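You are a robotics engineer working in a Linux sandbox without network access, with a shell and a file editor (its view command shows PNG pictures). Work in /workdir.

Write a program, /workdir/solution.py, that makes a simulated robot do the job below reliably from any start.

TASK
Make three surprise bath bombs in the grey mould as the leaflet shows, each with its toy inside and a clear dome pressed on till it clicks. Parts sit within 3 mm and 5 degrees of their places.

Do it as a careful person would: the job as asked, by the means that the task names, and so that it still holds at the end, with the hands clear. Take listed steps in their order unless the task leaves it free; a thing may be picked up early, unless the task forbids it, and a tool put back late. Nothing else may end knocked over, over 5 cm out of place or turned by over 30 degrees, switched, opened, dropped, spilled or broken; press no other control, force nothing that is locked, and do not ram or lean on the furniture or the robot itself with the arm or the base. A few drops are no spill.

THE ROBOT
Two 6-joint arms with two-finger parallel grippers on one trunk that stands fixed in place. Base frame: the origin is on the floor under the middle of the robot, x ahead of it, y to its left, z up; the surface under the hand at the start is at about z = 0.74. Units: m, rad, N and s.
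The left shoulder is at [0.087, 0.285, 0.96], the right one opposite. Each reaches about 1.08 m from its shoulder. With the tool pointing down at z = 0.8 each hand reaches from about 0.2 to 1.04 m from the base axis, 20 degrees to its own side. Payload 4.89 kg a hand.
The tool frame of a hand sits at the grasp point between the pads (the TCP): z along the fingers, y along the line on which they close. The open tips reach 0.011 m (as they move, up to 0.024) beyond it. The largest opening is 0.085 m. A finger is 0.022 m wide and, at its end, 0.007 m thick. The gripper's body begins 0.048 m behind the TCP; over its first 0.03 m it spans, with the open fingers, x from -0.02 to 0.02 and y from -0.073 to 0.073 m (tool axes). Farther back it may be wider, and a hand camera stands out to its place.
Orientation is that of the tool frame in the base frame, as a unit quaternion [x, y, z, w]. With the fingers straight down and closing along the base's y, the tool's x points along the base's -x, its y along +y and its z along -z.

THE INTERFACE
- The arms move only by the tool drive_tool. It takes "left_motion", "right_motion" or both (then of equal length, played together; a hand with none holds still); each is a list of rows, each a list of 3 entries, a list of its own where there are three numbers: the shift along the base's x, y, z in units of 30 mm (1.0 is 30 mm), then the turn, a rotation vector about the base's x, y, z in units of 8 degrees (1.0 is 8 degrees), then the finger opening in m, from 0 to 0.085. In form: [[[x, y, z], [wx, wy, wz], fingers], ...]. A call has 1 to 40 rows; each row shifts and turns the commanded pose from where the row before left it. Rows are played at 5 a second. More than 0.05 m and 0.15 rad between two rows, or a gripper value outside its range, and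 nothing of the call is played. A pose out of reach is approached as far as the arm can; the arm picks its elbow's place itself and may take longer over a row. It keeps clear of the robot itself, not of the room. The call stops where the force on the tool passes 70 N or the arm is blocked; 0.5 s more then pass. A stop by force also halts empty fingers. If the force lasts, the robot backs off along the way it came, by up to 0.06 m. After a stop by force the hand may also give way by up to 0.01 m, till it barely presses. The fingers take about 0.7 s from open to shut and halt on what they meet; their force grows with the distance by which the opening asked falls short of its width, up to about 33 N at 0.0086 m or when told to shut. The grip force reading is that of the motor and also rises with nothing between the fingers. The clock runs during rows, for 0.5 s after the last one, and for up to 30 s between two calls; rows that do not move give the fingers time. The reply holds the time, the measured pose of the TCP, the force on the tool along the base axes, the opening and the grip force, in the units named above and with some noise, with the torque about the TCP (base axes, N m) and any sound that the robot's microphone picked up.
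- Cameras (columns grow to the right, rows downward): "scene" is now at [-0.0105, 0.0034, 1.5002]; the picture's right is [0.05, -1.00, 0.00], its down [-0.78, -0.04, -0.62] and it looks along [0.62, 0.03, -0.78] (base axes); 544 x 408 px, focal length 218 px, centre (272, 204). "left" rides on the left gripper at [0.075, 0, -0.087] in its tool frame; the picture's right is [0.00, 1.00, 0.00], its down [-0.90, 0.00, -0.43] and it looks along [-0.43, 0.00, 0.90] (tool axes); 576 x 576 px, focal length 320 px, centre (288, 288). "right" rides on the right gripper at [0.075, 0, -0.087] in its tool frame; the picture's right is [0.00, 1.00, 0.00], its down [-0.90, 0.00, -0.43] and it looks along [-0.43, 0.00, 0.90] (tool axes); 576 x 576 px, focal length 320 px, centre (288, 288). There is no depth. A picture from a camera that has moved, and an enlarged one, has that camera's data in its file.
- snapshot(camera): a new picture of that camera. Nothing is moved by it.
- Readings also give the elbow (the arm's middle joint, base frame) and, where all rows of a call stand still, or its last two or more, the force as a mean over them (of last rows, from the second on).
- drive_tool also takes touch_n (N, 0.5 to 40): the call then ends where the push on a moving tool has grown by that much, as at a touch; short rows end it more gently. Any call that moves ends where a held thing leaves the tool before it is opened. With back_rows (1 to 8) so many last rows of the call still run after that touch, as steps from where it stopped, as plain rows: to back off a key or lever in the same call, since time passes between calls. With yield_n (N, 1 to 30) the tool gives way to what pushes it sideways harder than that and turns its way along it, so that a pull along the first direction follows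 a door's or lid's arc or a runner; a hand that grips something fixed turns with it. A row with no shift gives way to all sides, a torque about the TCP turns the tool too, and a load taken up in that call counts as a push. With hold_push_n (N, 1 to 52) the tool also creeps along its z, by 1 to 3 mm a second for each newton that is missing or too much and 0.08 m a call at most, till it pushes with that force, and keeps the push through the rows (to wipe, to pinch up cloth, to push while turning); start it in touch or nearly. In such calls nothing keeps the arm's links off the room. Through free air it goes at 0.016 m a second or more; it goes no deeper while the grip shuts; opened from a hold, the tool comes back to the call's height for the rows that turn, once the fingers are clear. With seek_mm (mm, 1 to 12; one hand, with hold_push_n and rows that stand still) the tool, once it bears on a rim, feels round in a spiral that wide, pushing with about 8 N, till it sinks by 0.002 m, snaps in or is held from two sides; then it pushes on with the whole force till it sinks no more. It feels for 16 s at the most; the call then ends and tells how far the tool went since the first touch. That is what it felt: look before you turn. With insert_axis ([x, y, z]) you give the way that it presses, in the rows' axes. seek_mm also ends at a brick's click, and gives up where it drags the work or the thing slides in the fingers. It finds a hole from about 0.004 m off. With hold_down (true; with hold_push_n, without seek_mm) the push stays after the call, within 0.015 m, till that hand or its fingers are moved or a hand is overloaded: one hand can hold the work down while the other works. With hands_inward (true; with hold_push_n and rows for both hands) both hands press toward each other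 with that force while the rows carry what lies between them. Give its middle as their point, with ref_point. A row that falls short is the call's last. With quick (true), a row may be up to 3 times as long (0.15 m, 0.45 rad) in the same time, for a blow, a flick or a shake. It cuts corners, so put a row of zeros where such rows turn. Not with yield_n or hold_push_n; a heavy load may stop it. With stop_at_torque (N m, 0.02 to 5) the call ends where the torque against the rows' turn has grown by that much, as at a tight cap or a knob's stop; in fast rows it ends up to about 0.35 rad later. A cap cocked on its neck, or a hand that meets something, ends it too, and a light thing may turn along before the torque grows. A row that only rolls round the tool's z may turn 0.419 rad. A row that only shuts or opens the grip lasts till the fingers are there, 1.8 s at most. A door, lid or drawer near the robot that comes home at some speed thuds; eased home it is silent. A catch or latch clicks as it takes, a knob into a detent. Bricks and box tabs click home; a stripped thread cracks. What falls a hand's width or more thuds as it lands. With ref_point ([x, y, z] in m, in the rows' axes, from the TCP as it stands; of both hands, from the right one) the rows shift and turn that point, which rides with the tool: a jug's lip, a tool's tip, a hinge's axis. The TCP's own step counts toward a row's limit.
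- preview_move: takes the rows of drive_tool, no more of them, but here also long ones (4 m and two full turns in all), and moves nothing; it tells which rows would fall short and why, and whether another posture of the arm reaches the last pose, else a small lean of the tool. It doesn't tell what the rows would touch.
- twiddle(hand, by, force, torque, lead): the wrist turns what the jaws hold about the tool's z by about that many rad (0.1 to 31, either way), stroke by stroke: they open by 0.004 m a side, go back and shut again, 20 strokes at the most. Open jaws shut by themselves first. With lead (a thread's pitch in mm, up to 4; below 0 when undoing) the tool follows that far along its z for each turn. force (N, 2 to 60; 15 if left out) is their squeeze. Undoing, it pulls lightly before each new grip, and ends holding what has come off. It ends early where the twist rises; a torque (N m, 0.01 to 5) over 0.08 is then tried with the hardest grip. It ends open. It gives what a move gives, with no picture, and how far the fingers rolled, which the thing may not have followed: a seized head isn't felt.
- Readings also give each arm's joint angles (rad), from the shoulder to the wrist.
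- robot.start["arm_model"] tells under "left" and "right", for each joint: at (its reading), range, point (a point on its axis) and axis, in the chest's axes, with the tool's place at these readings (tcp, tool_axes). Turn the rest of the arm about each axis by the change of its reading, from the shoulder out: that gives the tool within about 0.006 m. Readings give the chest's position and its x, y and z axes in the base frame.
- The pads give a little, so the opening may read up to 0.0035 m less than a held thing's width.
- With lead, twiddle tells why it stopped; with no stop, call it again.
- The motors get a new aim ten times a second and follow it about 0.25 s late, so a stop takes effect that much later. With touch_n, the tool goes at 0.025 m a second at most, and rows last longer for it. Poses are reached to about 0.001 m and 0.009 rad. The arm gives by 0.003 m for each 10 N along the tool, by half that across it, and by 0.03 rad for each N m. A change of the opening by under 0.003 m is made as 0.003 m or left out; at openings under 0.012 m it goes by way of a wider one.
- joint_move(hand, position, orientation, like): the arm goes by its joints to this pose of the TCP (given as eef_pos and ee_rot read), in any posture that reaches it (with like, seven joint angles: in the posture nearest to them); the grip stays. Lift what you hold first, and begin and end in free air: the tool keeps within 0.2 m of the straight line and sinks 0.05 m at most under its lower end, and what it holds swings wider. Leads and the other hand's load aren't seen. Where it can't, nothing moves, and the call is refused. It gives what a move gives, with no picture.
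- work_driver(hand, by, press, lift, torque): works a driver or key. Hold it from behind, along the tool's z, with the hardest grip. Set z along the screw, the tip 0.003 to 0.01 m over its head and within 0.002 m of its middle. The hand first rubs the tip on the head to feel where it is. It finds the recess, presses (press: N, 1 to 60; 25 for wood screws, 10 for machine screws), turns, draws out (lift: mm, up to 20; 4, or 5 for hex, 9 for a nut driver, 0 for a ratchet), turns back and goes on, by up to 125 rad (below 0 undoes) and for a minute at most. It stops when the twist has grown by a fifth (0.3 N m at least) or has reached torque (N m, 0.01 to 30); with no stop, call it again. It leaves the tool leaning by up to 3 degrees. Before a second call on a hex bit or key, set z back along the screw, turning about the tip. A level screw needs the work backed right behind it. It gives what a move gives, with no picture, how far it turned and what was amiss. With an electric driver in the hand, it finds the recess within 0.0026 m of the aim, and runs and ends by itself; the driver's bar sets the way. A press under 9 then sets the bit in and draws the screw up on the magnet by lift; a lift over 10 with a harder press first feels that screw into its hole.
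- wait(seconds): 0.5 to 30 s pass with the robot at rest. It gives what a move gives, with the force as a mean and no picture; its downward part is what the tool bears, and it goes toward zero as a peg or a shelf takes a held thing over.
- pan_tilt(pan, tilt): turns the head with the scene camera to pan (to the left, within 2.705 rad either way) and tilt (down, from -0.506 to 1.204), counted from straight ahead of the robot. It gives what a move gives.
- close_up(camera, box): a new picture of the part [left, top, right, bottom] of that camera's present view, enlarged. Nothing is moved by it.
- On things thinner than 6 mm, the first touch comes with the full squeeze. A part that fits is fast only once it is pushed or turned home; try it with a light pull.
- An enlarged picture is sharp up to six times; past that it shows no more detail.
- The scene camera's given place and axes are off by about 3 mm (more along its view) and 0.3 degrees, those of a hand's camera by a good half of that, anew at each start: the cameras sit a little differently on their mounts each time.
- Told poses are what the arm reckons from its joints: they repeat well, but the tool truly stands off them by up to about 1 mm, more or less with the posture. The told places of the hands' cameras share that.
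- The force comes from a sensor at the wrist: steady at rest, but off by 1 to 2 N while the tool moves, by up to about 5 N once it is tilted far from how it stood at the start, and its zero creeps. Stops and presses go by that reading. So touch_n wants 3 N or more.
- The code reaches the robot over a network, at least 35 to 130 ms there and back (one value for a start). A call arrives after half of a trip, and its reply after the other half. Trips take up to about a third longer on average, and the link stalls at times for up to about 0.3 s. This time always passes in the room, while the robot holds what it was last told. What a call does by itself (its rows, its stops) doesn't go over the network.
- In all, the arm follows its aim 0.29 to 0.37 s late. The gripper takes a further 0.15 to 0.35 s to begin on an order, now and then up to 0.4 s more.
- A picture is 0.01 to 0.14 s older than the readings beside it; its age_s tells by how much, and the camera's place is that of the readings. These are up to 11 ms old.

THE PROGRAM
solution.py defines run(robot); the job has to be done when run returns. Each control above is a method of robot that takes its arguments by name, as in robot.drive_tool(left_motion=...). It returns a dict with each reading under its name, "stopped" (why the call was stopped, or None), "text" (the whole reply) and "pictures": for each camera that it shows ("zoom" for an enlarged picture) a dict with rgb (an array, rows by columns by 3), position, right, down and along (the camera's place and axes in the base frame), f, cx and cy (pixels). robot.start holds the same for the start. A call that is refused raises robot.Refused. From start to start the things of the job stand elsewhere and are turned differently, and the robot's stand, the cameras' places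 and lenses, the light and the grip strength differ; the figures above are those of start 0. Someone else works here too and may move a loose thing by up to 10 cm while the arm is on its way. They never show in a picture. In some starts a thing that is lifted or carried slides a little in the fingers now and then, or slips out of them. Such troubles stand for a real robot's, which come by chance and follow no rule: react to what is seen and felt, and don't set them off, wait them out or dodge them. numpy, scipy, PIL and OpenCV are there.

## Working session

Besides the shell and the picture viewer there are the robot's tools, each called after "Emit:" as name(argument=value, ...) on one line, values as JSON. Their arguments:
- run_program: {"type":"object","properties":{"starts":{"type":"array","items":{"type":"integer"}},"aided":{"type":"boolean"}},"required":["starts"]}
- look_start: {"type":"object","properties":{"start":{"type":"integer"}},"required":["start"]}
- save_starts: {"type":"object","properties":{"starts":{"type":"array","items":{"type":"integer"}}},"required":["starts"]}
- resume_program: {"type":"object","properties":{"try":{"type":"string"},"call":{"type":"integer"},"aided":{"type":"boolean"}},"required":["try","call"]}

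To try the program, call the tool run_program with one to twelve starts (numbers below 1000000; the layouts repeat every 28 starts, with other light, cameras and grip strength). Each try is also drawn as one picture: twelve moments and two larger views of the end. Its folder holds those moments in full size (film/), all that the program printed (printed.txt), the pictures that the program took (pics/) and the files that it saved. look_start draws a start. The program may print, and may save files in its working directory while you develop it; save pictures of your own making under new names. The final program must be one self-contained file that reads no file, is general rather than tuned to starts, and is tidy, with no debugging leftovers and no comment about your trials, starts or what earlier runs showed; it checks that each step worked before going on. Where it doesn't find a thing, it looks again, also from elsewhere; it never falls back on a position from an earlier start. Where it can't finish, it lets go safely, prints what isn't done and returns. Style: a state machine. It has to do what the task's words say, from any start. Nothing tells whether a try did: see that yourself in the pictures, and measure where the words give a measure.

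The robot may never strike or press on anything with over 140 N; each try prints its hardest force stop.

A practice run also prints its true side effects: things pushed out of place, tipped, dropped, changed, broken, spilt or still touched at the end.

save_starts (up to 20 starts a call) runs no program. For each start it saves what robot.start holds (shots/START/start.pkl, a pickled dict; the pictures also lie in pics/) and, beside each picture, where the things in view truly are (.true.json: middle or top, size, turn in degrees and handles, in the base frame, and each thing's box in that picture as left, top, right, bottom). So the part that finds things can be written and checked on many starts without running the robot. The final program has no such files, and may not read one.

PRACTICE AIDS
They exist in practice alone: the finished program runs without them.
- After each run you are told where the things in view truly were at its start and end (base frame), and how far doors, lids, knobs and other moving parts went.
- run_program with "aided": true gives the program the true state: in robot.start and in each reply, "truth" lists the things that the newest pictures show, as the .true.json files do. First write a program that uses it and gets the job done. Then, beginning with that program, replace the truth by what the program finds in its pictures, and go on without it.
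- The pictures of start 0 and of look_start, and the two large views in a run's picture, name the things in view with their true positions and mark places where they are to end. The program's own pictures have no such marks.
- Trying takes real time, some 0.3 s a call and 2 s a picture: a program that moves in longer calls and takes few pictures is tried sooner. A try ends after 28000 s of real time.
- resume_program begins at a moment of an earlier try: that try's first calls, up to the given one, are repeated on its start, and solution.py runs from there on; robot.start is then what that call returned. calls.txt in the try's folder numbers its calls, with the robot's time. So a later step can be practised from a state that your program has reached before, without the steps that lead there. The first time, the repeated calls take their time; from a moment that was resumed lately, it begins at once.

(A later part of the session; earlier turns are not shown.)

```bash
cd /workdir; cat src/3_hand.py
```

```text
# ---------------------------------------------------------------- hands

class Trouble(Exception):
    """A move or a check did not go as it should."""


def pointing_down(yaw):
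    """The tool's rotation with the fingers down; at yaw 0 the camera is on the robot's side."""
    return turn(Z, yaw) @ np.diag([-1.0, 1.0, -1.0])


class Hand:
    """One arm with its gripper and camera."""

    CAMERA = np.array([75.0, 0.0, -87.0])
    OPEN = 85

    def __init__(self, robot, name, side):
        self.robot, self.name, self.side = robot, name, side
        model = robot.start["arm_model"][name]
        self.base = np.array(model["point"][0]) * 1000
        self.elbow_out = abs((np.array(model["tcp"]) * 1000 - self.base) @ model["axis"][1])
        self.camera_offset = np.zeros(3)
        self.asked, self.held, self.clicked = self.OPEN, None, False
        self.read(robot.start)
        self.lens = View(robot.start["pictures"][name], self.pose, None)

    def read(self, reply):
        self.pose = Pose(np.array(reply[self.name + "_eef_pos"]) * 1000,
                         Rotation.from_quat(reply[self.name + "_ee_rot"]).as_matrix())
        self.width = reply[self.name + "_width"] * 1000
        sounds = [line for line in reply["text"].splitlines() if line.startswith("heard")]
        self.clicked |= any("snap" in line or "click" in line for line in sounds)

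    def wrist(self, pose):
        """The arm's bearing and the roll of its last joint at a tool pose."""
        out = (pose.p - 260 * pose.axis - self.base)[:2]
        bearing = np.degrees(np.arctan2(out[1], out[0]) + self.side * np.arcsin(min(1, self.elbow_out / norm(out))))
        ahead = np.cross(pose.axis, turn(Z, bearing) @ Y)
        return bearing, np.degrees(np.arctan2(np.cross(ahead, pose.R[:, 0]) @ pose.axis, -ahead @ pose.R[:, 0]))

    def way(self, start, goal, step=35.0):
        """Poses on the straight way to a goal, rolling the way round that the wrist allows."""
        ends = []
        for pose in (start, goal):
            lean, about = swing(-Z, pose.axis), sum(self.wrist(pose))
            yaw = Pose(R=lean.T @ pose.R @ pointing_down(0)).yaw
            ends.append(np.r_[pose.p, turn_vector(lean), about + wrap(yaw - about)])
        change = ends[1] - ends[0]
        count = int(max(norm(change[:3]) / step, (norm(change[3:6]) + abs(change[6])) / 7.5)) + 1
        return [Pose(v[:3], turn(v[3:6], norm(v[3:6])) @ pointing_down(v[6]))
                for v in np.linspace(*ends, count + 1)[1:]]

    def rows(self, poses):
        return [[list((b.p - a.p) / 30), list(turn_vector(b.R @ a.R.T) / 8), self.asked / 1000]
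                for a, b in zip([self.pose] + poses, poses)]

    def can_reach(self, pose):
        try:
            text = self.robot.preview_move(**{self.name + "_motion": self.rows(self.way(self.pose, pose)[-40:])})["text"]
        except self.robot.Refused:
            return False
        return "fall short" not in text

    def drive(self, poses, **options):
        """Plays the poses and returns the last reply; a lost load is a trouble."""
        poses = poses + poses[-1:]
        while poses:
            batch, poses = poses[:40], poses[40:]
            reply = self.robot.drive_tool(**{self.name + "_motion": self.rows(batch)}, **options)
            self.read(reply)
            if self.held and self.width < self.asked + 1:
                self.held = None
                raise Trouble("it slipped out")
            if reply["stopped"]:
                break
        return reply

    def follow(self, poses):
        """Goes through free air."""
        if self.drive(poses)["stopped"] or norm(self.pose.p - poses[-1].p) > 6:
            raise Trouble("the hand was held up")

    def go(self, goal, step=35.0):
        self.follow(self.way(self.pose, goal, step))

    def shift(self, by, step=10.0):
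        self.go(self.pose.moved(by), step)

    def feel(self, goal, force, step):
        """Goes toward a goal till it touches; returns the reply."""
        return self.drive(self.way(self.pose, goal, step), touch_n=force)

    def fingers(self, opening):
        if opening != self.asked:
            self.asked = opening
            self.drive([self.pose] * 3)

    def cloud(self):
        """Points on the hand and on what it holds, in the tool frame."""
        points = gripper(round(self.width)).cloud
        return np.concatenate([points, self.held.pose(self.held.shape.cloud)]) if self.held else points

    def viewpoint(self, point, yaw, slant, height):
        """The tool pose whose camera is so high over a point and sees it at that slant."""
        R = pointing_down(yaw)
        return Pose(point + height * (Z + R[:, 0] * np.tan(np.radians(slant))) - R @ self.CAMERA, R)

    def snapshot(self):
        picture = self.robot.snapshot(camera=self.name)["pictures"][self.name]
        return View(picture, self.pose, self.width, self.camera_offset)

    def close_up(self, *balls):
        """An enlarged view that holds the given (centre, radius) balls."""
        points = np.concatenate([centre + radius * np.r_[np.eye(3), -np.eye(3)] for centre, radius in balls])
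        pixels = self.lens.project(self.lens.tool(self.pose.local(points)))
        half = np.clip(np.ptp(pixels, axis=0).max() / 2, 24, self.lens.size.min() / 2)
        middle = np.clip((pixels.min(0) + pixels.max(0)) / 2, half, self.lens.size - half)
        box = [float(v) for v in np.clip(np.r_[middle - half, middle + half], 0, np.tile(self.lens.size, 2))]
        picture = self.robot.close_up(camera=self.name, box=box)["pictures"]["zoom"]
        return View(picture, self.pose, self.width, self.camera_offset)


class Hold(namedtuple("Hold", "shape pose width")):
    """A shape between the pads: its pose in the tool frame and its width there."""

    @property
    def squeeze(self):
        """The opening that grips it firmly."""
        return {LOWER: 44, UPPER: 44, DOME: 51}.get(self.shape, 6)


# ---------------------------------------------------------------- the table

class Scene:
    """What is known of the table: where things are, and how much room there is between them."""

    def __init__(self, boards, mould, leaflet_foot):
        self.boards, self.mould, self.back = boards, mould, leaflet_foot
        self.parts, self.seated = [], {}

    def others(self, *left_out):
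        return [part for part in self.parts if part.pose and part not in left_out]

    def place_mould(self, pose):
        self.mould.pose = pose
        for part, in_mould in self.seated.items():
            part.pose = pose @ in_mould

    def ground(self, points):
        return np.min([points[..., 2] - TABLE] + [thing.distance(points) for thing in self.boards + [self.mould]], 0)

    def height(self, x, y):
        """The level of the table, board or mould at a place."""
        return TABLE + 20 - self.ground(np.array([x, y, TABLE + 20])) // 0.5 * 0.5

    def behind(self, points):
        """The distance from the leaning leaflet and the tall things that stand beside it."""
        x, z = points[..., 0] - self.back, points[..., 2] - TABLE
        return np.minimum(0.81 * (0.72 * z - x), np.maximum(17 - x, z - 150))

    def crowding(self, points, *left_out):
        """A cost that grows as the points come near anything; from 20 on they would strike it."""
        low = points[points[:, 2] < TABLE + 90]
        cost = np.clip(8 - self.behind(points).min(), 0, None) * 0.8
        if len(low):
            gap = self.ground(low).min()
            cost += max(0, 2 - gap) + max(0, 0.7 - gap) * 30
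            for part in self.others(*left_out):
                near = low[norm(low - part.centre) < 55]
                gap = part.distance(near).min() if len(near) else np.inf
                cost += max(0, 9 - gap) * 0.5 + max(0, 2.5 - gap) * 4
        return cost

    def rest(self, shape, pose, sight):
        """Moves a measured pose along the line of sight till the shape lies on what is under it."""
        points = pose(shape.cloud)
        gap = self.ground(points).min()
        return pose.moved(sight * gap / -sight[2]) if abs(gap) < 3.5 else pose

    def refresh(self, views, left_out=(), barred=(), strict=True):
        """Finds anew the loose parts that are not where they were, or were not found yet."""
        chart = Chart(views, TABLE + 18)
        loose = [part for part in self.parts if part not in self.seated and part not in left_out]
        scores = {}
        for part in loose:
            if part.colour in scores:
                continue
            if part.shape is DOME:
                scores[None] = Chart(views, TABLE + 7).rims(27.4)
            else:
                scores[part.colour] = chart.blobs(part.colour, *((7, 16) if part.colour in TOYS else (20, 30)))
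        seen = chart.mean_in_ring(chart.seen, 0, 30)
        for part in loose:
            if part.pose:
                around = norm(chart.CELLS - part.centre[:2]) < 14
                if around.any() and seen[around].min() > 0.97 and scores[part.colour][around].max() < self.least(part):
                    part.pose = None
        for part in loose:
            if not part.pose:
                free = (chart.CELLS[..., 0] < self.back + 30) & (chart.CELLS[..., 0] > self.back - 290)
                for other in self.others():
                    if other.colour == part.colour or (strict and other.colour in LOOK_ALIKES.get(part.colour, ())):
                        free &= norm(chart.CELLS - other.centre[:2]) > other.shape.radius + 0.6 * part.shape.radius
                if strict and part.colour in ("white", "frog", None):
                    free &= self.mould.distance(np.insert(chart.CELLS, 2, TABLE, -1)) > 8
                for place in barred:
                    free &= norm(chart.CELLS - place[:2]) > 20
                for _, (x, y) in chart.peaks(scores[part.colour] * free, self.least(part), 30, 1):
                    part.pose = Pose((x, y, self.height(x, y)))

    @staticmethod
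    def least(part):
        """The score from which a part counts as seen."""
        return 0.68 if part.shape is DOME else 0.55 if part.colour == "white" else 0.4


# ---------------------------------------------------------------- grips

Grip = namedtuple("Grip", "hold opening put_down")
APPROACH = 55.0


def cheapest(options, further_cost, count=1):
    """The best of (cost, option) pairs, working out the dear further cost only where it matters."""
    best = []
    for cost, option in sorted(options, key=lambda pair: pair[0]):
        if len(best) >= count and cost >= best[count - 1][0]:
            break
        best = sorted(best + [(cost + further_cost(option), option)], key=lambda pair: pair[0])
    return best[:count]


def hold_with_tips_at(shape, R, tips, width):
    """The hold in which the tool has rotation R and its fingertips at a point, in the shape's frame."""
    return Hold(shape, Pose(tips - R[:, 2] * tip_reach(width), R).inverse(), width)


def posture_cost(hand, tool):
    lean, roll = angle_between(tool.axis, -Z), abs(hand.wrist(tool)[1])
    return (lean / 25) ** 2 + roll / 120 + max(0, roll - 150) * 2 + max(0, lean - 62) * 5


def room_cost(scene, tool, hold, opening, *left_out):
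    """The cost of crowding for a hand that comes in open and then shuts, or the reverse."""
    wide, shut = gripper(opening).cloud, gripper(round(hold.width)).cloud
    points = [shut, wide] + [wide[wide[:, 2] > -45] - Z * back for back in (15, 30, 45)]
    return scene.crowding(tool(np.concatenate(points)), *left_out)


def round_grips(shape):
    """Grips across a shell or dome from above, with their costs."""
    width, height, leans = {LOWER: (47.7, 13, (0, 15, 30)), UPPER: (48, 2.5, (0, 12)), DOME: (55, 12, (0, 15, 30))}[shape]
    for spin, lean, (margin, cost) in product(range(0, 360, 15), {s * a for a in leans for s in (1, -1)},
                                              ((14, 0), (8, 1.5))):
        tips = Z * (height + 11 * abs(np.sin(np.radians(lean))))
        hold = hold_with_tips_at(shape, pointing_down(spin) @ turn(Y, lean), tips, width)
        yield cost + abs(lean) / 3, Grip(hold, round(width) + margin, None)


def toy_widths():
    """The tool's yaw in a toy's frame and the toy's width, for each way of gripping it."""
    return (0, 16.2), (180, 16.2), (90, 23.0), (270, 23.0)


def head_holds(shape):
    """Holds across a toy's head, which stands out of the shell that it sits in."""
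    return [hold_with_tips_at(shape, pointing_down(spin), Z * 16.5, 14.0) for spin in (0, 180)]


def toy_grips(shape):
    """Grips from above that leave the toy's foot free to enter a shell: by its body, else by its head."""
    for (spin, width), (margin, cost) in product(toy_widths(), ((14, 0), (8, 1.5))):
        hold = hold_with_tips_at(shape, pointing_down(spin), Z * 8, width)
        yield cost + (width > 20), Grip(hold, round(width) + margin, None)
    for hold in head_holds(shape):
        yield 12, Grip(hold, 26, None)


def turning_grips(scene, toy):
    """Slanted grips that set a toy down again, upright or at least nearer to it."""
    face = np.array(list(product(np.linspace(-1, 1, 9), np.linspace(0, toy.shape.SHOULDER, 7))))
    for (spin, width), slant in product(toy_widths(), range(-165, 181, 15)):
        R = pointing_down(spin) @ turn(Y, slant)
        if angle_between(toy.pose.R @ R[:, 2], -Z) > 62:
            continue
        along = turn(Z, spin) @ X
        points = np.outer(face[:, 0] * (11.5 if width < 20 else 8.5), along) + np.outer(face[:, 1], Z)
        for up, cost in ((Z, 0), (along, 14), (-along, 14)):
            if angle_between(R[:, 2], -up) > 62 or (cost and toy.pose.tilt < 100):
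                continue
            floor, best = (toy.shape.cloud @ up).min(), (0.2, None)
            for aside, deep in product(range(-8, 9, 2), range(-6, 7)):
                tips = Z * 6 + R @ (aside, 0, deep)
                corners = tips + np.array(list(product((-11, 11), (-18, -9, 9, 18), (0,)))) @ R.T
                on_pad = (points - tips) @ R
                share = np.mean((np.abs(on_pad[:, 0]) < 10) & (on_pad[:, 2] < -0.5))
                if share > best[0] and (corners @ up).min() > floor + 2 and scene.ground(toy.pose(corners)).min() > 2:
                    best = (share, tips)
            if best[1] is not None:
                yield 8 + cost + 8 * (1 - best[0]), Grip(hold_with_tips_at(toy.shape, R, best[1], width),
                                                         round(width) + 12, Pose(Z * -floor, swing(up, Z)))


def free_spots(scene, part, near):
    """Level places with room round them where a part may be set down, with their costs."""
    ring = np.concatenate([circle(r, count=16)[0] for r in (15, 30)])
    for x, y in product(np.arange(-220, -55, 20), np.arange(-180, 181, 20)):
        x, y = scene.back + x, near[1] + y
        spot = np.array([x, y, scene.height(x, y)])
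        gaps = scene.ground(spot + ring + Z * 3)
        room = min([60] + [norm(spot[:2] - other.centre[:2]) - other.shape.radius for other in scene.others(part)])
        if np.ptp(gaps) < 1 and spot[2] < TABLE + 9 and abs(y) < 540 and room > part.shape.radius + 16:
            yield norm(spot - near) / 120 + (60 - room) / 15 + (spot[2] < TABLE + 4), spot


def plan_put_down(scene, hand, part, hold, opening, rest):
    """The best tool poses for setting a held part down, lying as in the pose rest."""
    options, spots = [], sorted(free_spots(scene, part, hand.pose.p), key=lambda pair: pair[0])
    for (cost, spot), yaw in product(spots[:12], range(0, 360, 30)):
        tool = Pose(spot, turn(Z, yaw)) @ rest @ hold.pose.inverse()
        options.append((cost + posture_cost(hand, tool), tool))
    return cheapest(options, lambda tool: room_cost(scene, tool, hold, opening, part), 3)


def plan_grips(scene, hand, part):
    """The best ways of taking hold of a part, as (cost, grip)."""
    if isinstance(part.shape, Toy):
        grips = list(toy_grips(part.shape)) + list(turning_grips(scene, part))
    else:
        grips = list(round_grips(part.shape))

    def further_cost(grip):
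        cost = room_cost(scene, part.pose @ grip.hold.pose.inverse(), grip.hold, grip.opening, part)
        if grip.put_down:
            tool, points = grip.put_down @ grip.hold.pose.inverse(), gripper(grip.opening).cloud
            body_height = tool(points[points[:, 2] < -50])[:, 2].min()
            cost += (angle_between(tool.axis, -Z) / 25) ** 2 + max(0, 12 - body_height) * 3
        return cost

    return cheapest([(cost + posture_cost(hand, part.pose @ grip.hold.pose.inverse()), grip) for cost, grip in grips],
                    further_cost, 4)


def plan_seating(scene, hand, part, seat, below):
    """The tool pose and the opening for letting the held part go in its seat."""
    hold, options = hand.held, []
    spins = (0,) if isinstance(part.shape, Toy) else range(0, 360, 15)
    for spin, (margin, cost) in product(spins, ((12, 0), (7, 1.5))):
        tool = seat @ Pose(R=turn(Z, spin)) @ hold.pose.inverse()
        options.append((cost + posture_cost(hand, tool), (spin, round(hold.width) + margin, tool)))
    return cheapest(options, lambda o: room_cost(scene, o[2], hold, o[1], part, *below))[0]
```

```bash
cd /workdir; cat src/4_job.py
```

```text
# ---------------------------------------------------------------- the job

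Step = namedtuple("Step", "hand part cup below")
Seating = namedtuple("Seating", "level lead force jam")

# For each kind of part: its foot's level over the table when seated, the last way that is felt
# slowly, the force that ends it, and how far short of the seat a touch means that it has caught.
SEATING = {LOWER: Seating(7.5, 8, 4, 3.5), UPPER: Seating(31.5, 7, 5, 2.2), DOME: Seating(11.5, 9, 5, 3.8),
           **{shape: Seating(19.5, 11, 3, 3.0) for shape in TOYS.values()}}
CLEAR = TABLE + 73
NUDGES = np.concatenate([[np.zeros(3)], circle(1.4, count=6)[0], circle(2.6, count=12)[0]])
TRIES = 7


class Job:
    """The state machine: each state is a method that returns the next one."""

    def __init__(self, robot):
        self.left, self.right = Hand(robot, "left", 1), Hand(robot, "right", -1)
        self.scene, self.steps, self.step, self.grip = None, [], None, None
        self.failures, self.pressed, self.barred = Counter(), set(), []

    @property
    def hand(self):
        return self.step.hand

    @property
    def part(self):
        return self.step.part

    def run(self):
        state = self.survey
        while state:
            try:
                state = state()
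            except (Trouble, self.left.robot.Refused) as trouble:
                print(f"{self.part.name if self.step else 'survey'}: {trouble}")
                self.failures[self.step] += 1
                state = self.recover if self.step and self.failures[self.step] < 2 * TRIES else self.finish

    # ---- moves and looks that the states share

    def travel(self, hand, goal):
        """Goes to a pose by a way that keeps the hand and its load over everything on the table."""
        cloud, behind, step = hand.cloud(), self.scene.behind, 20.0 if hand.held else 35.0
        room = min(8, *(behind(pose(cloud)).min() for pose in (hand.pose, goal))) - 2
        stops = [hand.pose]
        for pose in [hand.pose] * 2 + hand.way(hand.pose, goal, 0.9 * step):
            lift = max(0, CLEAR - pose(cloud)[:, 2].min())
            while lift < 150 and behind(pose(cloud) + Z * lift).min() < room:
                lift += 10
            stops.append(pose.moved(Z * lift))
        stops += [stops[-1], goal]
        hand.follow([pose for a, b in zip(stops, stops[1:]) for pose in hand.way(a, b, step)])

    def park(self, hand):
        rest = Pose((400, hand.side * 480, 1030), pointing_down(0))
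        if norm(hand.pose.p - rest.p) > 20:
            self.travel(hand, rest)

    def let_go(self, opening):
        hand = self.hand
        self.part.pose, hand.held = hand.pose @ hand.held.pose, None
        hand.fingers(opening)
        hand.shift(-APPROACH * hand.pose.axis, 15)

    def screens(self, *left_out):
        """The things that may hide others from a camera."""
        things = [self.scene.mould] + [part for part in self.scene.seated if part.shape is not DOME]
        return [thing for thing in things if thing not in left_out]

    def search(self):
        """Looks over the table from one place after another till the part turns up."""
        hand, scene = self.hand, self.scene
        hand.fingers(hand.OPEN)
        x, y = np.clip(hand.pose.p[0], scene.back - 200, scene.back - 60), hand.pose.p[1]
        places = [(x, y)] + [(scene.back - back, hand.side * out) for back in (70, 170) for out in (300, 450, 100, -120)]
        for x, y in places:
            self.travel(hand, hand.viewpoint(np.array([x, y, TABLE]), 0, 10, 330))
            view = hand.snapshot()
            scene.refresh([view], barred=self.barred)
            scene.refresh([view], [part for part in scene.parts if part is not self.part], self.barred, strict=False)
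            if self.part.pose:
                return
        self.barred.clear()
        self.failures[self.step] += 2
        raise Trouble("not found")

    def follow_mould(self, view, in_the_way=()):
        """Measures the mould anew; returns whether it is still about where it was."""
        mould = self.scene.mould
        screens = self.screens(mould) + list(in_the_way)
        pose, support = refine(MOULD, mould.pose, [view], (3, 3, 0.01, 0.01, 0.01, 2), (4, 2.5, 2, 2), screens)
        if support > 0.6:
            self.scene.place_mould(pose)
        return support > 0.6

    def search_mould(self):
        hand, scene = self.hand, self.scene
        x, y, _ = scene.mould.centre
        for yaw, aside in ((0, 0), (60, -80), (-60, 80)):
            self.travel(hand, hand.viewpoint(np.array([x, y + aside, TABLE]), yaw, -5, 380))
            view = hand.snapshot()
            chart = Chart([view], TABLE + MOULD.TOP)
            pose = find_mould(chart, chart.CELLS[..., 0] < scene.back)
            if pose:
                scene.place_mould(pose)
                if self.follow_mould(view):
                    return
        raise Trouble("the mould is not to be seen")

    def seat(self):
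        """The pose in which the part belongs."""
        place = MOULD.CUPS[self.step.cup] + Z * SEATING[self.part.shape].level
        return self.scene.mould.pose @ Pose(place, turn(Z, TOY_HEADING))

    # ---- states

    def survey(self):
        hands, views = (self.left, self.right), []
        for x, out in ((590, 290), (650, 200), (520, 360)):
            for hand in hands:
                hand.go(Pose((x, hand.side * out, 1090), pointing_down(0)))
                views.append(hand.snapshot())
            chart = Chart(views, TABLE + 9)
            boards = [pose for pose in (find_board(chart, views, hand.side) for hand in hands) if pose]
            if len(boards) == 2:
                back = find_leaflet_foot(Chart(views, TABLE), max(pose.p[0] for pose in boards) + BOARD.HALF[0])
                mould = find_mould(chart, chart.CELLS[..., 0] < back)
                if mould:
                    self.scene = Scene([Thing("board", BOARD, pose=pose) for pose in boards],
                                       Thing("mould", MOULD, pose=mould), back)
                    self.list_steps()
                    self.scene.refresh(views)
                    return self.calibrate
        raise Trouble("the boards and the mould are not to be seen")

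    def list_steps(self):
        lowers = [Thing(f"{row[0]} lower shell", LOWER, row[0]) for row in RECIPE]
        toys = [Thing(row[1], TOYS[row[1]], row[1]) for row in RECIPE]
        uppers = [Thing(f"{row[2]} upper shell", UPPER, row[2]) for row in RECIPE]
        domes = [Thing(f"dome for the {row[0]} cup", DOME) for row in RECIPE]
        layers = (lowers, toys, uppers, domes)
        self.scene.parts = lowers + uppers + domes + toys
        self.steps = [Step(hand, layers[level][cup], cup, tuple(layer[cup] for layer in layers[:level]))
                      for level, hand in enumerate((self.left, self.right) * 2) for cup in range(3)]

    def calibrate(self):
        """Finds each camera's true place from the pads, then looks at its side of the table again."""
        scene = self.scene
        for hand, board in zip((self.right, self.left), scene.boards[::-1]):
            offsets = []
            for opening, yaw in ((70, 0), (50, 0), (66, 40), (54, -40), (60, 80)):
                hand.fingers(opening)
                self.travel(hand, hand.viewpoint(board.centre, yaw, 36, 190))
                picture = hand.robot.snapshot(camera=hand.name)["pictures"][hand.name]
                offset, support = camera_error(View(picture, hand.pose, None), hand.width)
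                if support > 0.85:
                    offsets.append(offset)
                if len(offsets) == 2:
                    break
            hand.camera_offset = np.mean(offsets, 0) if offsets else np.zeros(3)
            hand.fingers(hand.OPEN)
            self.travel(hand, hand.viewpoint(board.centre - Y * hand.side * 60, 0, 6, 360))
            view = hand.snapshot()
            board.pose = refine(BOARD, board.pose, [view], (5, 5, 0.01, 0.01, 0.01, 3), (6, 4, 2, 2)).pose
            scene.place_mould(refine(MOULD, scene.mould.pose, [view], (5, 5, 0.01, 0.01, 0.01, 3), (7, 4, 2, 2)).pose)
            scene.refresh([view])
            if hand is self.right:
                self.park(hand)
        return self.next_step

    def next_step(self):
        seated = self.scene.seated
        for step in self.steps:
            done = step.part in (self.pressed if step.part.shape is DOME else seated)
            if not done and self.failures[step] < TRIES and all(part in seated for part in step.below):
                if step != self.step:
                    self.barred.clear()
                self.step = step
                self.park(self.left if step.hand is self.right else self.right)
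                return self.press if step.part in seated else self.locate
        return self.finish

    def locate(self):
        """Measures the part in close-ups from two sides."""
        hand, part, scene = self.hand, self.part, self.scene
        searched = not part.pose
        if searched:
            self.search()
        hand.fingers(hand.OPEN)
        near, views = part.centre, []
        in_mould = scene.mould.distance(near) < 25
        for yaw in sorted((-40, 40), key=lambda a: abs(a - sum(hand.wrist(hand.pose)))):
            self.travel(hand, hand.viewpoint(near, yaw, 22 if in_mould and part.colour in TOYS else 36, TABLE + 192 - near[2]))
            views.append(hand.close_up((near, part.shape.radius * 1.25 + 14)))
        measure = measure_toy if part.colour in TOYS else measure_round
        pose, support = measure(part, near, views, self.screens())
        if support < 0.66:
            part.pose = None
            if searched:
                self.barred.append(near)
                raise Trouble("what was seen is not the part")
            return self.locate
        if pose.tilt < 3:
            pose = pose.turned(swing(pose.axis, Z), pose(part.shape.centre))
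        part.pose = scene.rest(part.shape, pose, unit(sum(unit(near - view.eye) for view in views)))
        return self.approach

    def approach(self):
        """Chooses a grip, goes to stand over the part and looks whether all is still as it was."""
        hand, part, scene = self.hand, self.part, self.scene
        for _ in range(3):
            grips = [grip for _, grip in plan_grips(scene, hand, part)]
            self.grip = grip = next((g for g in grips if hand.can_reach(part.pose @ g.hold.pose.inverse())), None)
            if not grip:
                raise Trouble("out of reach")
            tool = part.pose @ grip.hold.pose.inverse()
            cost = room_cost(scene, tool, grip.hold, grip.opening, part)
            self.travel(hand, tool.moved(-APPROACH * tool.axis))
            view, zoom = hand.snapshot(), hand.close_up((part.centre, part.shape.radius + 12))
            pose, support = refine(part.shape, part.pose, [zoom], (2, 2, 0.1, 0.1, 0.1, 0.1), screens=self.screens())
            if support < 0.55 or norm(pose.p - part.pose.p) > 3:
                part.pose = None
                scene.refresh([view])
                raise Trouble("it has been moved")
            part.pose = pose
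            scene.refresh([view], [part])
            if room_cost(scene, tool, grip.hold, grip.opening, part) < cost + 4:
                break
        return self.grasp

    def take(self, hold, opening):
        """Comes down round the part and shuts the fingers on it."""
        hand, part = self.hand, self.part
        tool = part.pose @ hold.pose.inverse()
        hand.fingers(opening)
        hand.go(tool.moved(-45 * tool.axis))
        if hand.feel(tool, 5, 4)["stopped"] and norm(hand.pose.p - tool.p) > 2.5:
            raise Trouble("a finger met something")
        hand.fingers(hold.squeeze)
        if abs(hand.width - hold.width) > 2.6:
            raise Trouble("the grip missed")
        in_hand = hand.pose.inverse() @ part.pose
        hand.held = hold._replace(pose=hold.pose.moved((in_hand.p - hold.pose.p) * (1, 0, 1)))

    def grasp(self):
        self.take(self.grip.hold, self.grip.opening)
        self.part.pose = None
        self.hand.shift(Z * 25, 6)
        return self.put_down if self.grip.put_down else self.aim

    def put_down(self):
        """Sets the held part down on a free place, from where it is taken afresh."""
        hand, hold = self.hand, self.hand.held
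        rest, opening = self.grip.put_down or Pose(), round(hold.width) + 12
        tools = [tool for _, tool in plan_put_down(self.scene, hand, self.part, hold, opening, rest)]
        tool = next((t for t in tools if hand.can_reach(t)), None)
        if not tool:
            raise Trouble("no place to set it down")
        self.travel(hand, tool.moved(Z * 30))
        if not hand.feel(tool.moved(Z * 5), 4, 4)["stopped"]:
            hand.feel(tool.moved(-Z * 2), 3, 0.7)
        self.let_go(opening)
        self.failures[self.step] += 0.5
        return self.next_step

    def aim(self):
        """Carries the part to its cup and measures both, the one in the hand and what lies below."""
        hand, part, scene, below = self.hand, self.part, self.scene, self.step.below
        for looked_round in (False, True):
            _, (spin, opening, tool) = plan_seating(scene, hand, part, self.seat(), below)
            hover = tool.moved(-30 * unit(tool.R[:, 0] * (1, 1, 0)))
            self.travel(hand, hover.moved(Z * (CLEAR - hover(hand.cloud())[:, 2].min())))
            load = Thing(part.name, part.shape, pose=hand.pose @ hand.held.pose)
            in_the_way = [load] if part.shape is not DOME else []
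            if self.follow_mould(hand.snapshot(), in_the_way):
                break
            if looked_round:
                raise Trouble("the mould cannot be made out")
            self.search_mould()
        seat = self.seat()
        view = hand.close_up((load.centre, part.shape.radius + 9), (seat(Z * 8), 30))
        self.measure_load(view)
        for base in below[-1:] if part.shape is DOME else below:
            screens = self.screens(base) + in_the_way
            pose, support = refine(base.shape, base.pose, [view], (2, 2, 0.01, 0.01, 0.01, 0.01), screens=screens)
            if support < 0.5 or colour_share(base, pose, [view], screens) < 0.3:
                del scene.seated[base]
                raise Trouble(f"the {base.name} is not in its place")
            if base.shape is LOWER:
                seat = seat.moved((pose.p - seat.p) * (1, 1, 0) * (0.5 if part.colour in TOYS else 1))
        tool = seat @ Pose(R=turn(Z, spin)) @ hand.held.pose.inverse()
        return lambda: self.set_in(tool, opening)

    def measure_load(self, view):
        """Corrects where the part sits between the pads."""
        hand, shape = self.hand, self.part.shape
        expected, best = hand.pose @ hand.held.pose, Fit(None, 0.0)
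        for sink, tip in product((0, 5, 10), (0, 20, -20)):
            start = expected.turned(turn(hand.pose.R[:, 1], tip), hand.pose(Z * 15)).moved(sink * hand.pose.axis)
            fit = refine(shape, slide_onto(shape, start, [view], 6), [view], (4, 2, 4, 4, 12, 5), frame=hand.pose.R)
            if fit.support > best.support + 0.02:
                best = fit
            if best.support > 0.85:
                break
        if best.support < 0.55:
            raise Trouble("it cannot be made out in the hand")
        if abs((best.pose.p - expected.p) @ hand.pose.axis) < 2.2 and angle_between(best.pose.axis, expected.axis) < 6:
            best = refine(shape, best.pose, [view], (2, 1, 0.25, 1, 1.5, 2), (1, 0.6, 0.6), frame=hand.pose.R, anchor=expected)
        hand.held = hand.held._replace(pose=hand.pose.inverse() @ best.pose)
        if angle_between(best.pose.axis, expected.axis) > 25:
            raise Trouble("it has tipped in the hand")

    def set_in(self, tool, opening):
        """Lowers the part into its seat by feel, a little to one side where it catches."""
        hand, part = self.hand, self.part
        seating, beyond = SEATING[part.shape], 1.5
        if part.colour in TOYS:
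            lip = self.step.below[0].pose.p[2] + LOWER.height
            tips = tool(gripper(round(hand.width)).cloud)[:, 2].min()
            tool, beyond = tool.moved(Z * max(0, lip + 1 - tips)), 0
        hand.go(Pose((*tool.p[:2], hand.pose.p[2]), tool.R), 20)
        for nudge in NUDGES:
            goal = tool.moved(nudge)
            if not hand.feel(goal.moved(Z * seating.lead), 6, 4)["stopped"]:
                hand.feel(goal.moved(-Z * beyond), seating.force, 0.7)
            if hand.pose.p[2] - goal.p[2] < seating.jam:
                self.let_go(opening)
                return self.check
            hand.go(Pose((*hand.pose.p[:2], max(hand.pose.p[2] + 3, goal.p[2] + seating.lead)), tool.R))
        raise Trouble("it does not go in")

    def check(self):
        """Looks whether the part sits as it should; one that does not is set right or taken again."""
        hand, part, scene = self.hand, self.part, self.scene
        centre, is_toy = self.seat()(part.shape.centre), part.colour in TOYS
        hand.fingers(hand.OPEN)
        self.travel(hand, hand.viewpoint(centre, sum(hand.wrist(hand.pose)), 10 if is_toy else 30, TABLE + 195 - centre[2]))
        if not self.follow_mould(hand.snapshot(), [part] * (part.shape is not DOME)):
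            self.search_mould()
            raise Trouble("the mould has been moved")
        seat, best = self.seat(), Fit(None, -1.0)
        centre = seat(part.shape.centre)
        view = hand.close_up((centre, part.shape.radius + 14))
        for yaw in (0, 12, -12) if is_toy else (0,):
            start = slide_onto(part.shape, seat.turned(turn(Z, yaw), centre), [view], 7, self.screens())
            start = start.moved((start.p - view.eye) * (seat.p[2] - start.p[2]) / (start.p[2] - view.eye[2]))
            fit = refine(part.shape, start, [view], (2, 2, 0.3, 4, 4, 8), screens=self.screens())
            best = max(best, fit, key=lambda fit: fit.support)
            if best.support > 0.85:
                break
        pose, support = best
        off, askew = pose(part.shape.centre) - centre, abs(wrap(pose.yaw - seat.yaw)) * is_toy
        print("   off", off.round(1), round(askew, 1), round(pose.tilt, 1), round(support, 2))
        if support < 0.6 or abs(off[2]) > 2.5 or pose.tilt > 4 or (norm(off[:2]) > 2.4 and not is_toy):
            raise Trouble("it does not sit right")
        part.pose = seat.moved(off * (1, 1, 0))
        if is_toy and (norm(off[:2]) > 1.3 + 0.2 * self.failures[self.step] or askew > 3):
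            part.pose = Pose(part.pose.p, turn(Z, pose.yaw))
            return self.adjust
        scene.seated[part] = scene.mould.pose.inverse() @ part.pose
        return self.next_step

    def adjust(self):
        """Takes a toy in its shell by the head and sets it in the middle, facing the right way."""
        hand, seat = self.hand, self.seat()
        self.failures[self.step] += 0.5
        if self.failures[self.step] > TRIES:
            raise Trouble("it will not stay in the middle")
        hold = min(head_holds(self.part.shape), key=lambda hold: sum(
            posture_cost(hand, pose @ hold.pose.inverse()) for pose in (self.part.pose, seat)))
        self.grip = Grip(hold, 32, None)
        self.travel(hand, (self.part.pose @ hold.pose.inverse()).moved(Z * APPROACH))
        self.take(hold, 32)
        tool = seat @ hand.held.pose.inverse()
        hand.shift(Z * 2.5, 1.5)
        hand.go(tool.moved(Z * 2.5), 1.5)
        hand.feel(tool, 3, 0.7)
        self.let_go(26)
        return self.check

    def press(self):
        """Pushes on the dome's top with shut fingers till it clicks."""
        hand, part = self.hand, self.part
        hand.fingers(0)
        top = Pose(part.pose.p + Z * (DOME.height + tip_reach(0)), pointing_down(sum(hand.wrist(hand.pose))))
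        self.travel(hand, top.moved(Z * 16))
        hand.clicked = False
        for force in (24, 32, 40):
            hand.go(top.moved(Z * 4))
            hand.feel(top.moved(-Z * 18), force, 0.8)
            hand.drive([top.moved(Z * 16)])
            if hand.clicked:
                self.pressed.add(part)
                return self.next_step
        del self.scene.seated[part]
        raise Trouble("no click")

    def recover(self):
        """Gets the hand free and empty again after a trouble."""
        hand = self.hand
        if hand.held:
            return self.put_down
        if hand.asked < hand.width - 1:
            hand.fingers(min(hand.OPEN, round(hand.width) + 12))
        if hand.pose(hand.cloud())[:, 2].min() < CLEAR - 10:
            hand.shift(-APPROACH * hand.pose.axis, 15)
        return self.next_step

    def finish(self):
        for hand in (self.left, self.right):
            try:
                if hand.held:
                    hand.feel(hand.pose.moved(-Z * 150), 4, 4)
                    self.let_go(hand.OPEN)
                if self.scene:
                    self.park(hand)
            except (Trouble, hand.robot.Refused) as trouble:
                print(f"{hand.name} hand: {trouble}")
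        seated = self.scene.seated if self.scene else {}
        missing = [step.part.name for step in self.steps
                   if step.part not in (self.pressed if step.part.shape is DOME else seated)]
        if self.steps and not missing:
            print("All three bath bombs are made.")
        else:
            print("Not done:", ", ".join(missing) or "everything")


def run(robot):
    Job(robot).run()
```

```bash
cd /workdir; ls; ls dev runs; cat dev/build.sh dev/wrap.py dev/sub.py; ls runs/021*; 
```

```text
data
dev
pics
runs
shots
solution.py
src
start0
dev:
base.py
build.sh
e1.py
e2.py
e3.py
e4.py
fit_leaf.py
fit_mould.py
fit_pad.py
fit_rev.py
fit_rev2.py
fit_toy.py
geo.py
lib.py
sheet.py
stats.py
sub.py
t_chart.py
t_dome.py
t_mould.py
t_pad.py
t_round.py
t_toy.py
t_x.py
toys.pkl
wrap.py

runs:
001_start0
003_start0
004_start8
005_start7
006_start7
007_start11
009_start2
010_start0
011_start1
011_start10
011_start11
011_start12
011_start2
011_start3
011_start4
011_start5
011_start6
011_start7
011_start8
011_start9
012_start7
013_start7
014_start7
015_start7
016_start7
017_start7
018_start7
019_start7
020_start7
021_start7
#!/bin/bash
# build.sh [final | [state.pkl|-] [experiment.py]]
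cd /workdir
cat src/[0-9]*.py > solution.py
if [ "$1" != final ]; then
  cat dev/wrap.py >> solution.py
  [ -n "$1" ] && [ "$1" != - ] && echo "_RESUME = '/workdir/$1'" >> solution.py
  [ -n "$2" ] && cat $2 >> solution.py
fi
python3 -c "import ast;ast.parse(open('solution.py').read())" && python3 -m pyflakes solution.py 2>/dev/null | head; wc -l solution.py


# ======== practice logging (never part of the final file)
import pickle, time, sys, os
np.set_printoptions(precision=1, suppress=True, linewidth=200)
_LOG = open("log.txt", "w"); _ST = dict(t=0, truth=[], n=0, state="", job=None, last=None, calls=0)
def _log(*a): print("%4.0f #%d" % (_ST["t"], _ST["calls"]), *a, file=_LOG, flush=True)
_print = print
def print(*a, **k):
    if "file" not in k: _log("PRINT", *a); a = ("%.0f" % _ST["t"],) + a
    _print(*a, **k)
class _Spy:
    def __init__(s, r): s.r = r; s.start = r.start; s.Refused = r.Refused
    def __getattr__(s, n):
        def call(**k):
            out = getattr(s.r, n)(**k); _ST["t"] = out.get("time_s", _ST["t"]); _ST["calls"] += 1
            if out.get("truth") is not None: _ST["truth"] = out["truth"]
            if n == "drive_tool":
                h = "left" if "left_motion" in k else "right"; _ST["last"] = out
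                snd = [l for l in out["text"].splitlines() if l.startswith("heard")]
                if out["stopped"] or snd or "touch_n" in k and _ST["state"] != "grasp":
                    _log("   drive", np.array(out[h + "_eef_pos"]) * 1000, "F", out[h + "_contact_force"], "w %.1f" % (out[h + "_width"] * 1000), (out["stopped"] or "")[:110], snd or "")
            return out
        return call
def _true(shape, pose):
    key = {LOWER: "lower", UPPER: "upper", DOME: "mould dome", DUCK: "duck", FISH: "fish", FROG: "frog", MOULD: "cup mould"}.get(shape)
    T = [t for t in _ST["truth"] if key and key in t["name"]]
    if not T: return ""
    c = pose(Z * 10.5 if isinstance(shape, Toy) else Z * 8.75 if shape is MOULD else shape.centre); t = min(T, key=lambda t: norm(np.array(t["centre"]) * 1000 - c))
    return "err %s true t%s y%s" % (c - np.array(t["centre"]) * 1000, t.get("tilt"), t.get("yaw"))
def _save(tag, views, shape, pose, screens=()):
    ims = []
    for v in views:
        im = np.uint8(v.rgb * 255 * (0.6 + 0.4 * v.clear[..., None]))
        for p in v.project(v.outline(shape, pose, screens)[0]): cv2.circle(im, (int(p[0] * 16), int(p[1] * 16)), 18, (255, 0, 255), -1, cv2.LINE_AA, 4)
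        ims.append(im)
    _ST["n"] += 1; cv2.imwrite("f%03d_%s.jpg" % (_ST["n"], tag), np.hstack(ims)[..., ::-1]); return "f%03d" % _ST["n"]
_depth = [0]
def _wrapfit(f, get):
    def g(*a, **k):
        _depth[0] += 1
        try: fit = f(*a, **k)
        finally: _depth[0] -= 1
        shape, views, screens = get(*a, **k)
        if not _depth[0] and not isinstance(shape, Gripper):
            _log("   fit", _save(_ST["state"], views, shape, fit.pose, screens), type(shape).__name__, fit.pose.p, "t%.1f y%.1f s%.2f" % (fit.pose.tilt, fit.pose.yaw, fit.support), _true(shape, fit.pose))
        return fit
    return g
refine = _wrapfit(refine, lambda shape, pose, views, slack, reaches=0, screens=(), **k: (shape, views, screens))
measure_round = _wrapfit(measure_round, lambda thing, near, views, screens=(), **k: (thing.shape, views, screens))
measure_toy = _wrapfit(measure_toy, lambda thing, near, views, screens=(), **k: (thing.shape, views, screens))
def _state(name):
    f = getattr(Job, name)
    def g(self, *a, **k):
        _ST["state"] = name
        if name == "next_step": _dump(self)
        if name not in ("next_step",): _log(name.upper(), self.part.name if self.step else "", ("w %.1f" % self.hand.width) if self.step else "")
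        if name == "grasp":
            t = self.part.pose @ self.grip.hold.pose.inverse()
            _log("   tool", t.p, "lean %.0f roll %.0f open %d width %.0f room %.1f" % (angle_between(t.axis, -Z), self.hand.wrist(t)[1], self.grip.opening, self.grip.hold.width, room_cost(self.scene, t, self.grip.hold, self.grip.opening, self.part)), "turning" if self.grip.put_down else "")
        if name == "set_in": _log("   goal", a[0].p, "lean %.1f" % angle_between(a[0].axis, -Z), "held", self.hand.held.pose.p, "planned", self.grip.hold.pose.p)
        out = f(self, *a, **k)
        if name == "calibrate": _log("   offsets", self.left.camera_offset, self.right.camera_offset, "back", self.scene.back, [(p.name[:8], p.pose and p.pose.p.round()) for p in self.scene.parts])
        return out
    setattr(Job, name, g)
for _n in ("survey calibrate next_step locate approach grasp put_down aim set_in check adjust press recover finish search search_mould").split():
    if hasattr(Job, _n): _state(_n)
_RESUME = None; _EXP = None
_NAMED = "LOWER UPPER DOME DUCK FISH FROG MOULD BOARD".split()
class _P(pickle.Pickler):
    def persistent_id(s, o):
        if isinstance(o, _Spy): return "robot"
        if isinstance(o, type) and globals().get(o.__name__) is o and o.__module__ == Job.__module__: return o.__name__
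        for n in _NAMED:
            if o is globals()[n]: return n
def _dump(job):
    for h in (job.left, job.right): h.lens.rgb = h.lens.clear = None
    with open("state_%d.pkl" % _ST["calls"], "wb") as f: _P(f).dump((job, _ST["calls"], _ST["t"]))
def _load(path, spy):
    class U(pickle.Unpickler):
        def persistent_load(s, n): return spy if n == "robot" else globals()[n]
    job, _ST["calls"], _ST["t"] = U(open(path, "rb")).load()
    return job
def run(robot):
    t0 = time.time(); spy = _Spy(robot)
    if _RESUME:
        job = _load(_RESUME, spy); job.survey = job.next_step
    else: job = Job(spy)
    (_EXP or Job.run)(job); _print("real %.0f s" % (time.time() - t0))

def sub(f, *pairs):
    f="/workdir/src/"+f if "/" not in f else f
    s=open(f).read()
    for a,b in pairs:
        assert s.count(a)==1, (f, a, s.count(a))
        s=s.replace(a,b)
    open(f,"w").write(s)
calls.txt
f001_locate.jpg
f002_approach.jpg
f003_aim.jpg
f004_aim.jpg
f005_aim.jpg
f006_aim.jpg
f007_aim.jpg
f008_aim.jpg
f009_aim.jpg
f010_aim.jpg
f011_aim.jpg
f012_aim.jpg
f013_aim.jpg
f014_aim.jpg
f015_check.jpg
f016_check.jpg
f017_locate.jpg
f018_approach.jpg
f019_aim.jpg
f020_aim.jpg
f021_aim.jpg
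f022_aim.jpg
f023_check.jpg
f024_check.jpg
f025_locate.jpg
f026_approach.jpg
f027_aim.jpg
f028_aim.jpg
f029_aim.jpg
f030_aim.jpg
f031_locate.jpg
f032_approach.jpg
f033_aim.jpg
f034_aim.jpg
f035_aim.jpg
f036_aim.jpg
f037_aim.jpg
f038_aim.jpg
f039_aim.jpg
f040_aim.jpg
f041_aim.jpg
f042_aim.jpg
f043_aim.jpg
f044_aim.jpg
f045_check.jpg
f046_check.jpg
f047_locate.jpg
f048_approach.jpg
f049_aim.jpg
f050_aim.jpg
f051_aim.jpg
f052_aim.jpg
f053_check.jpg
f054_check.jpg
f055_locate.jpg
f056_approach.jpg
f057_aim.jpg
f058_aim.jpg
f059_aim.jpg
f060_aim.jpg
f061_check.jpg
f062_check.jpg
f063_locate.jpg
f064_approach.jpg
f065_aim.jpg
f066_aim.jpg
f067_aim.jpg
f068_aim.jpg
f069_locate.jpg
f070_approach.jpg
f071_aim.jpg
f072_aim.jpg
f073_aim.jpg
f074_aim.jpg
f075_check.jpg
f076_check.jpg
f077_locate.jpg
f078_approach.jpg
f079_aim.jpg
f080_aim.jpg
f081_aim.jpg
f082_aim.jpg
f083_aim.jpg
f084_aim.jpg
f085_aim.jpg
f086_aim.jpg
f087_aim.jpg
f088_aim.jpg
f089_aim.jpg
f090_aim.jpg
f091_locate.jpg
f092_approach.jpg
f093_aim.jpg
f094_aim.jpg
f095_aim.jpg
f096_aim.jpg
f097_aim.jpg
f098_aim.jpg
f099_aim.jpg
f100_aim.jpg
f101_aim.jpg
f102_aim.jpg
f103_aim.jpg
f104_aim.jpg
f105_check.jpg
f106_check.jpg
film
film.png
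log.txt
pics
printed.txt
solution.py
state_326.pkl
state_352.pkl
state_377.pkl
state_457.pkl
state_483.pkl
state_508.pkl
state_533.pkl
state_613.pkl
state_639.pkl
state_644.pkl
state_725.pkl
state_751.pkl
state_756.pkl
```

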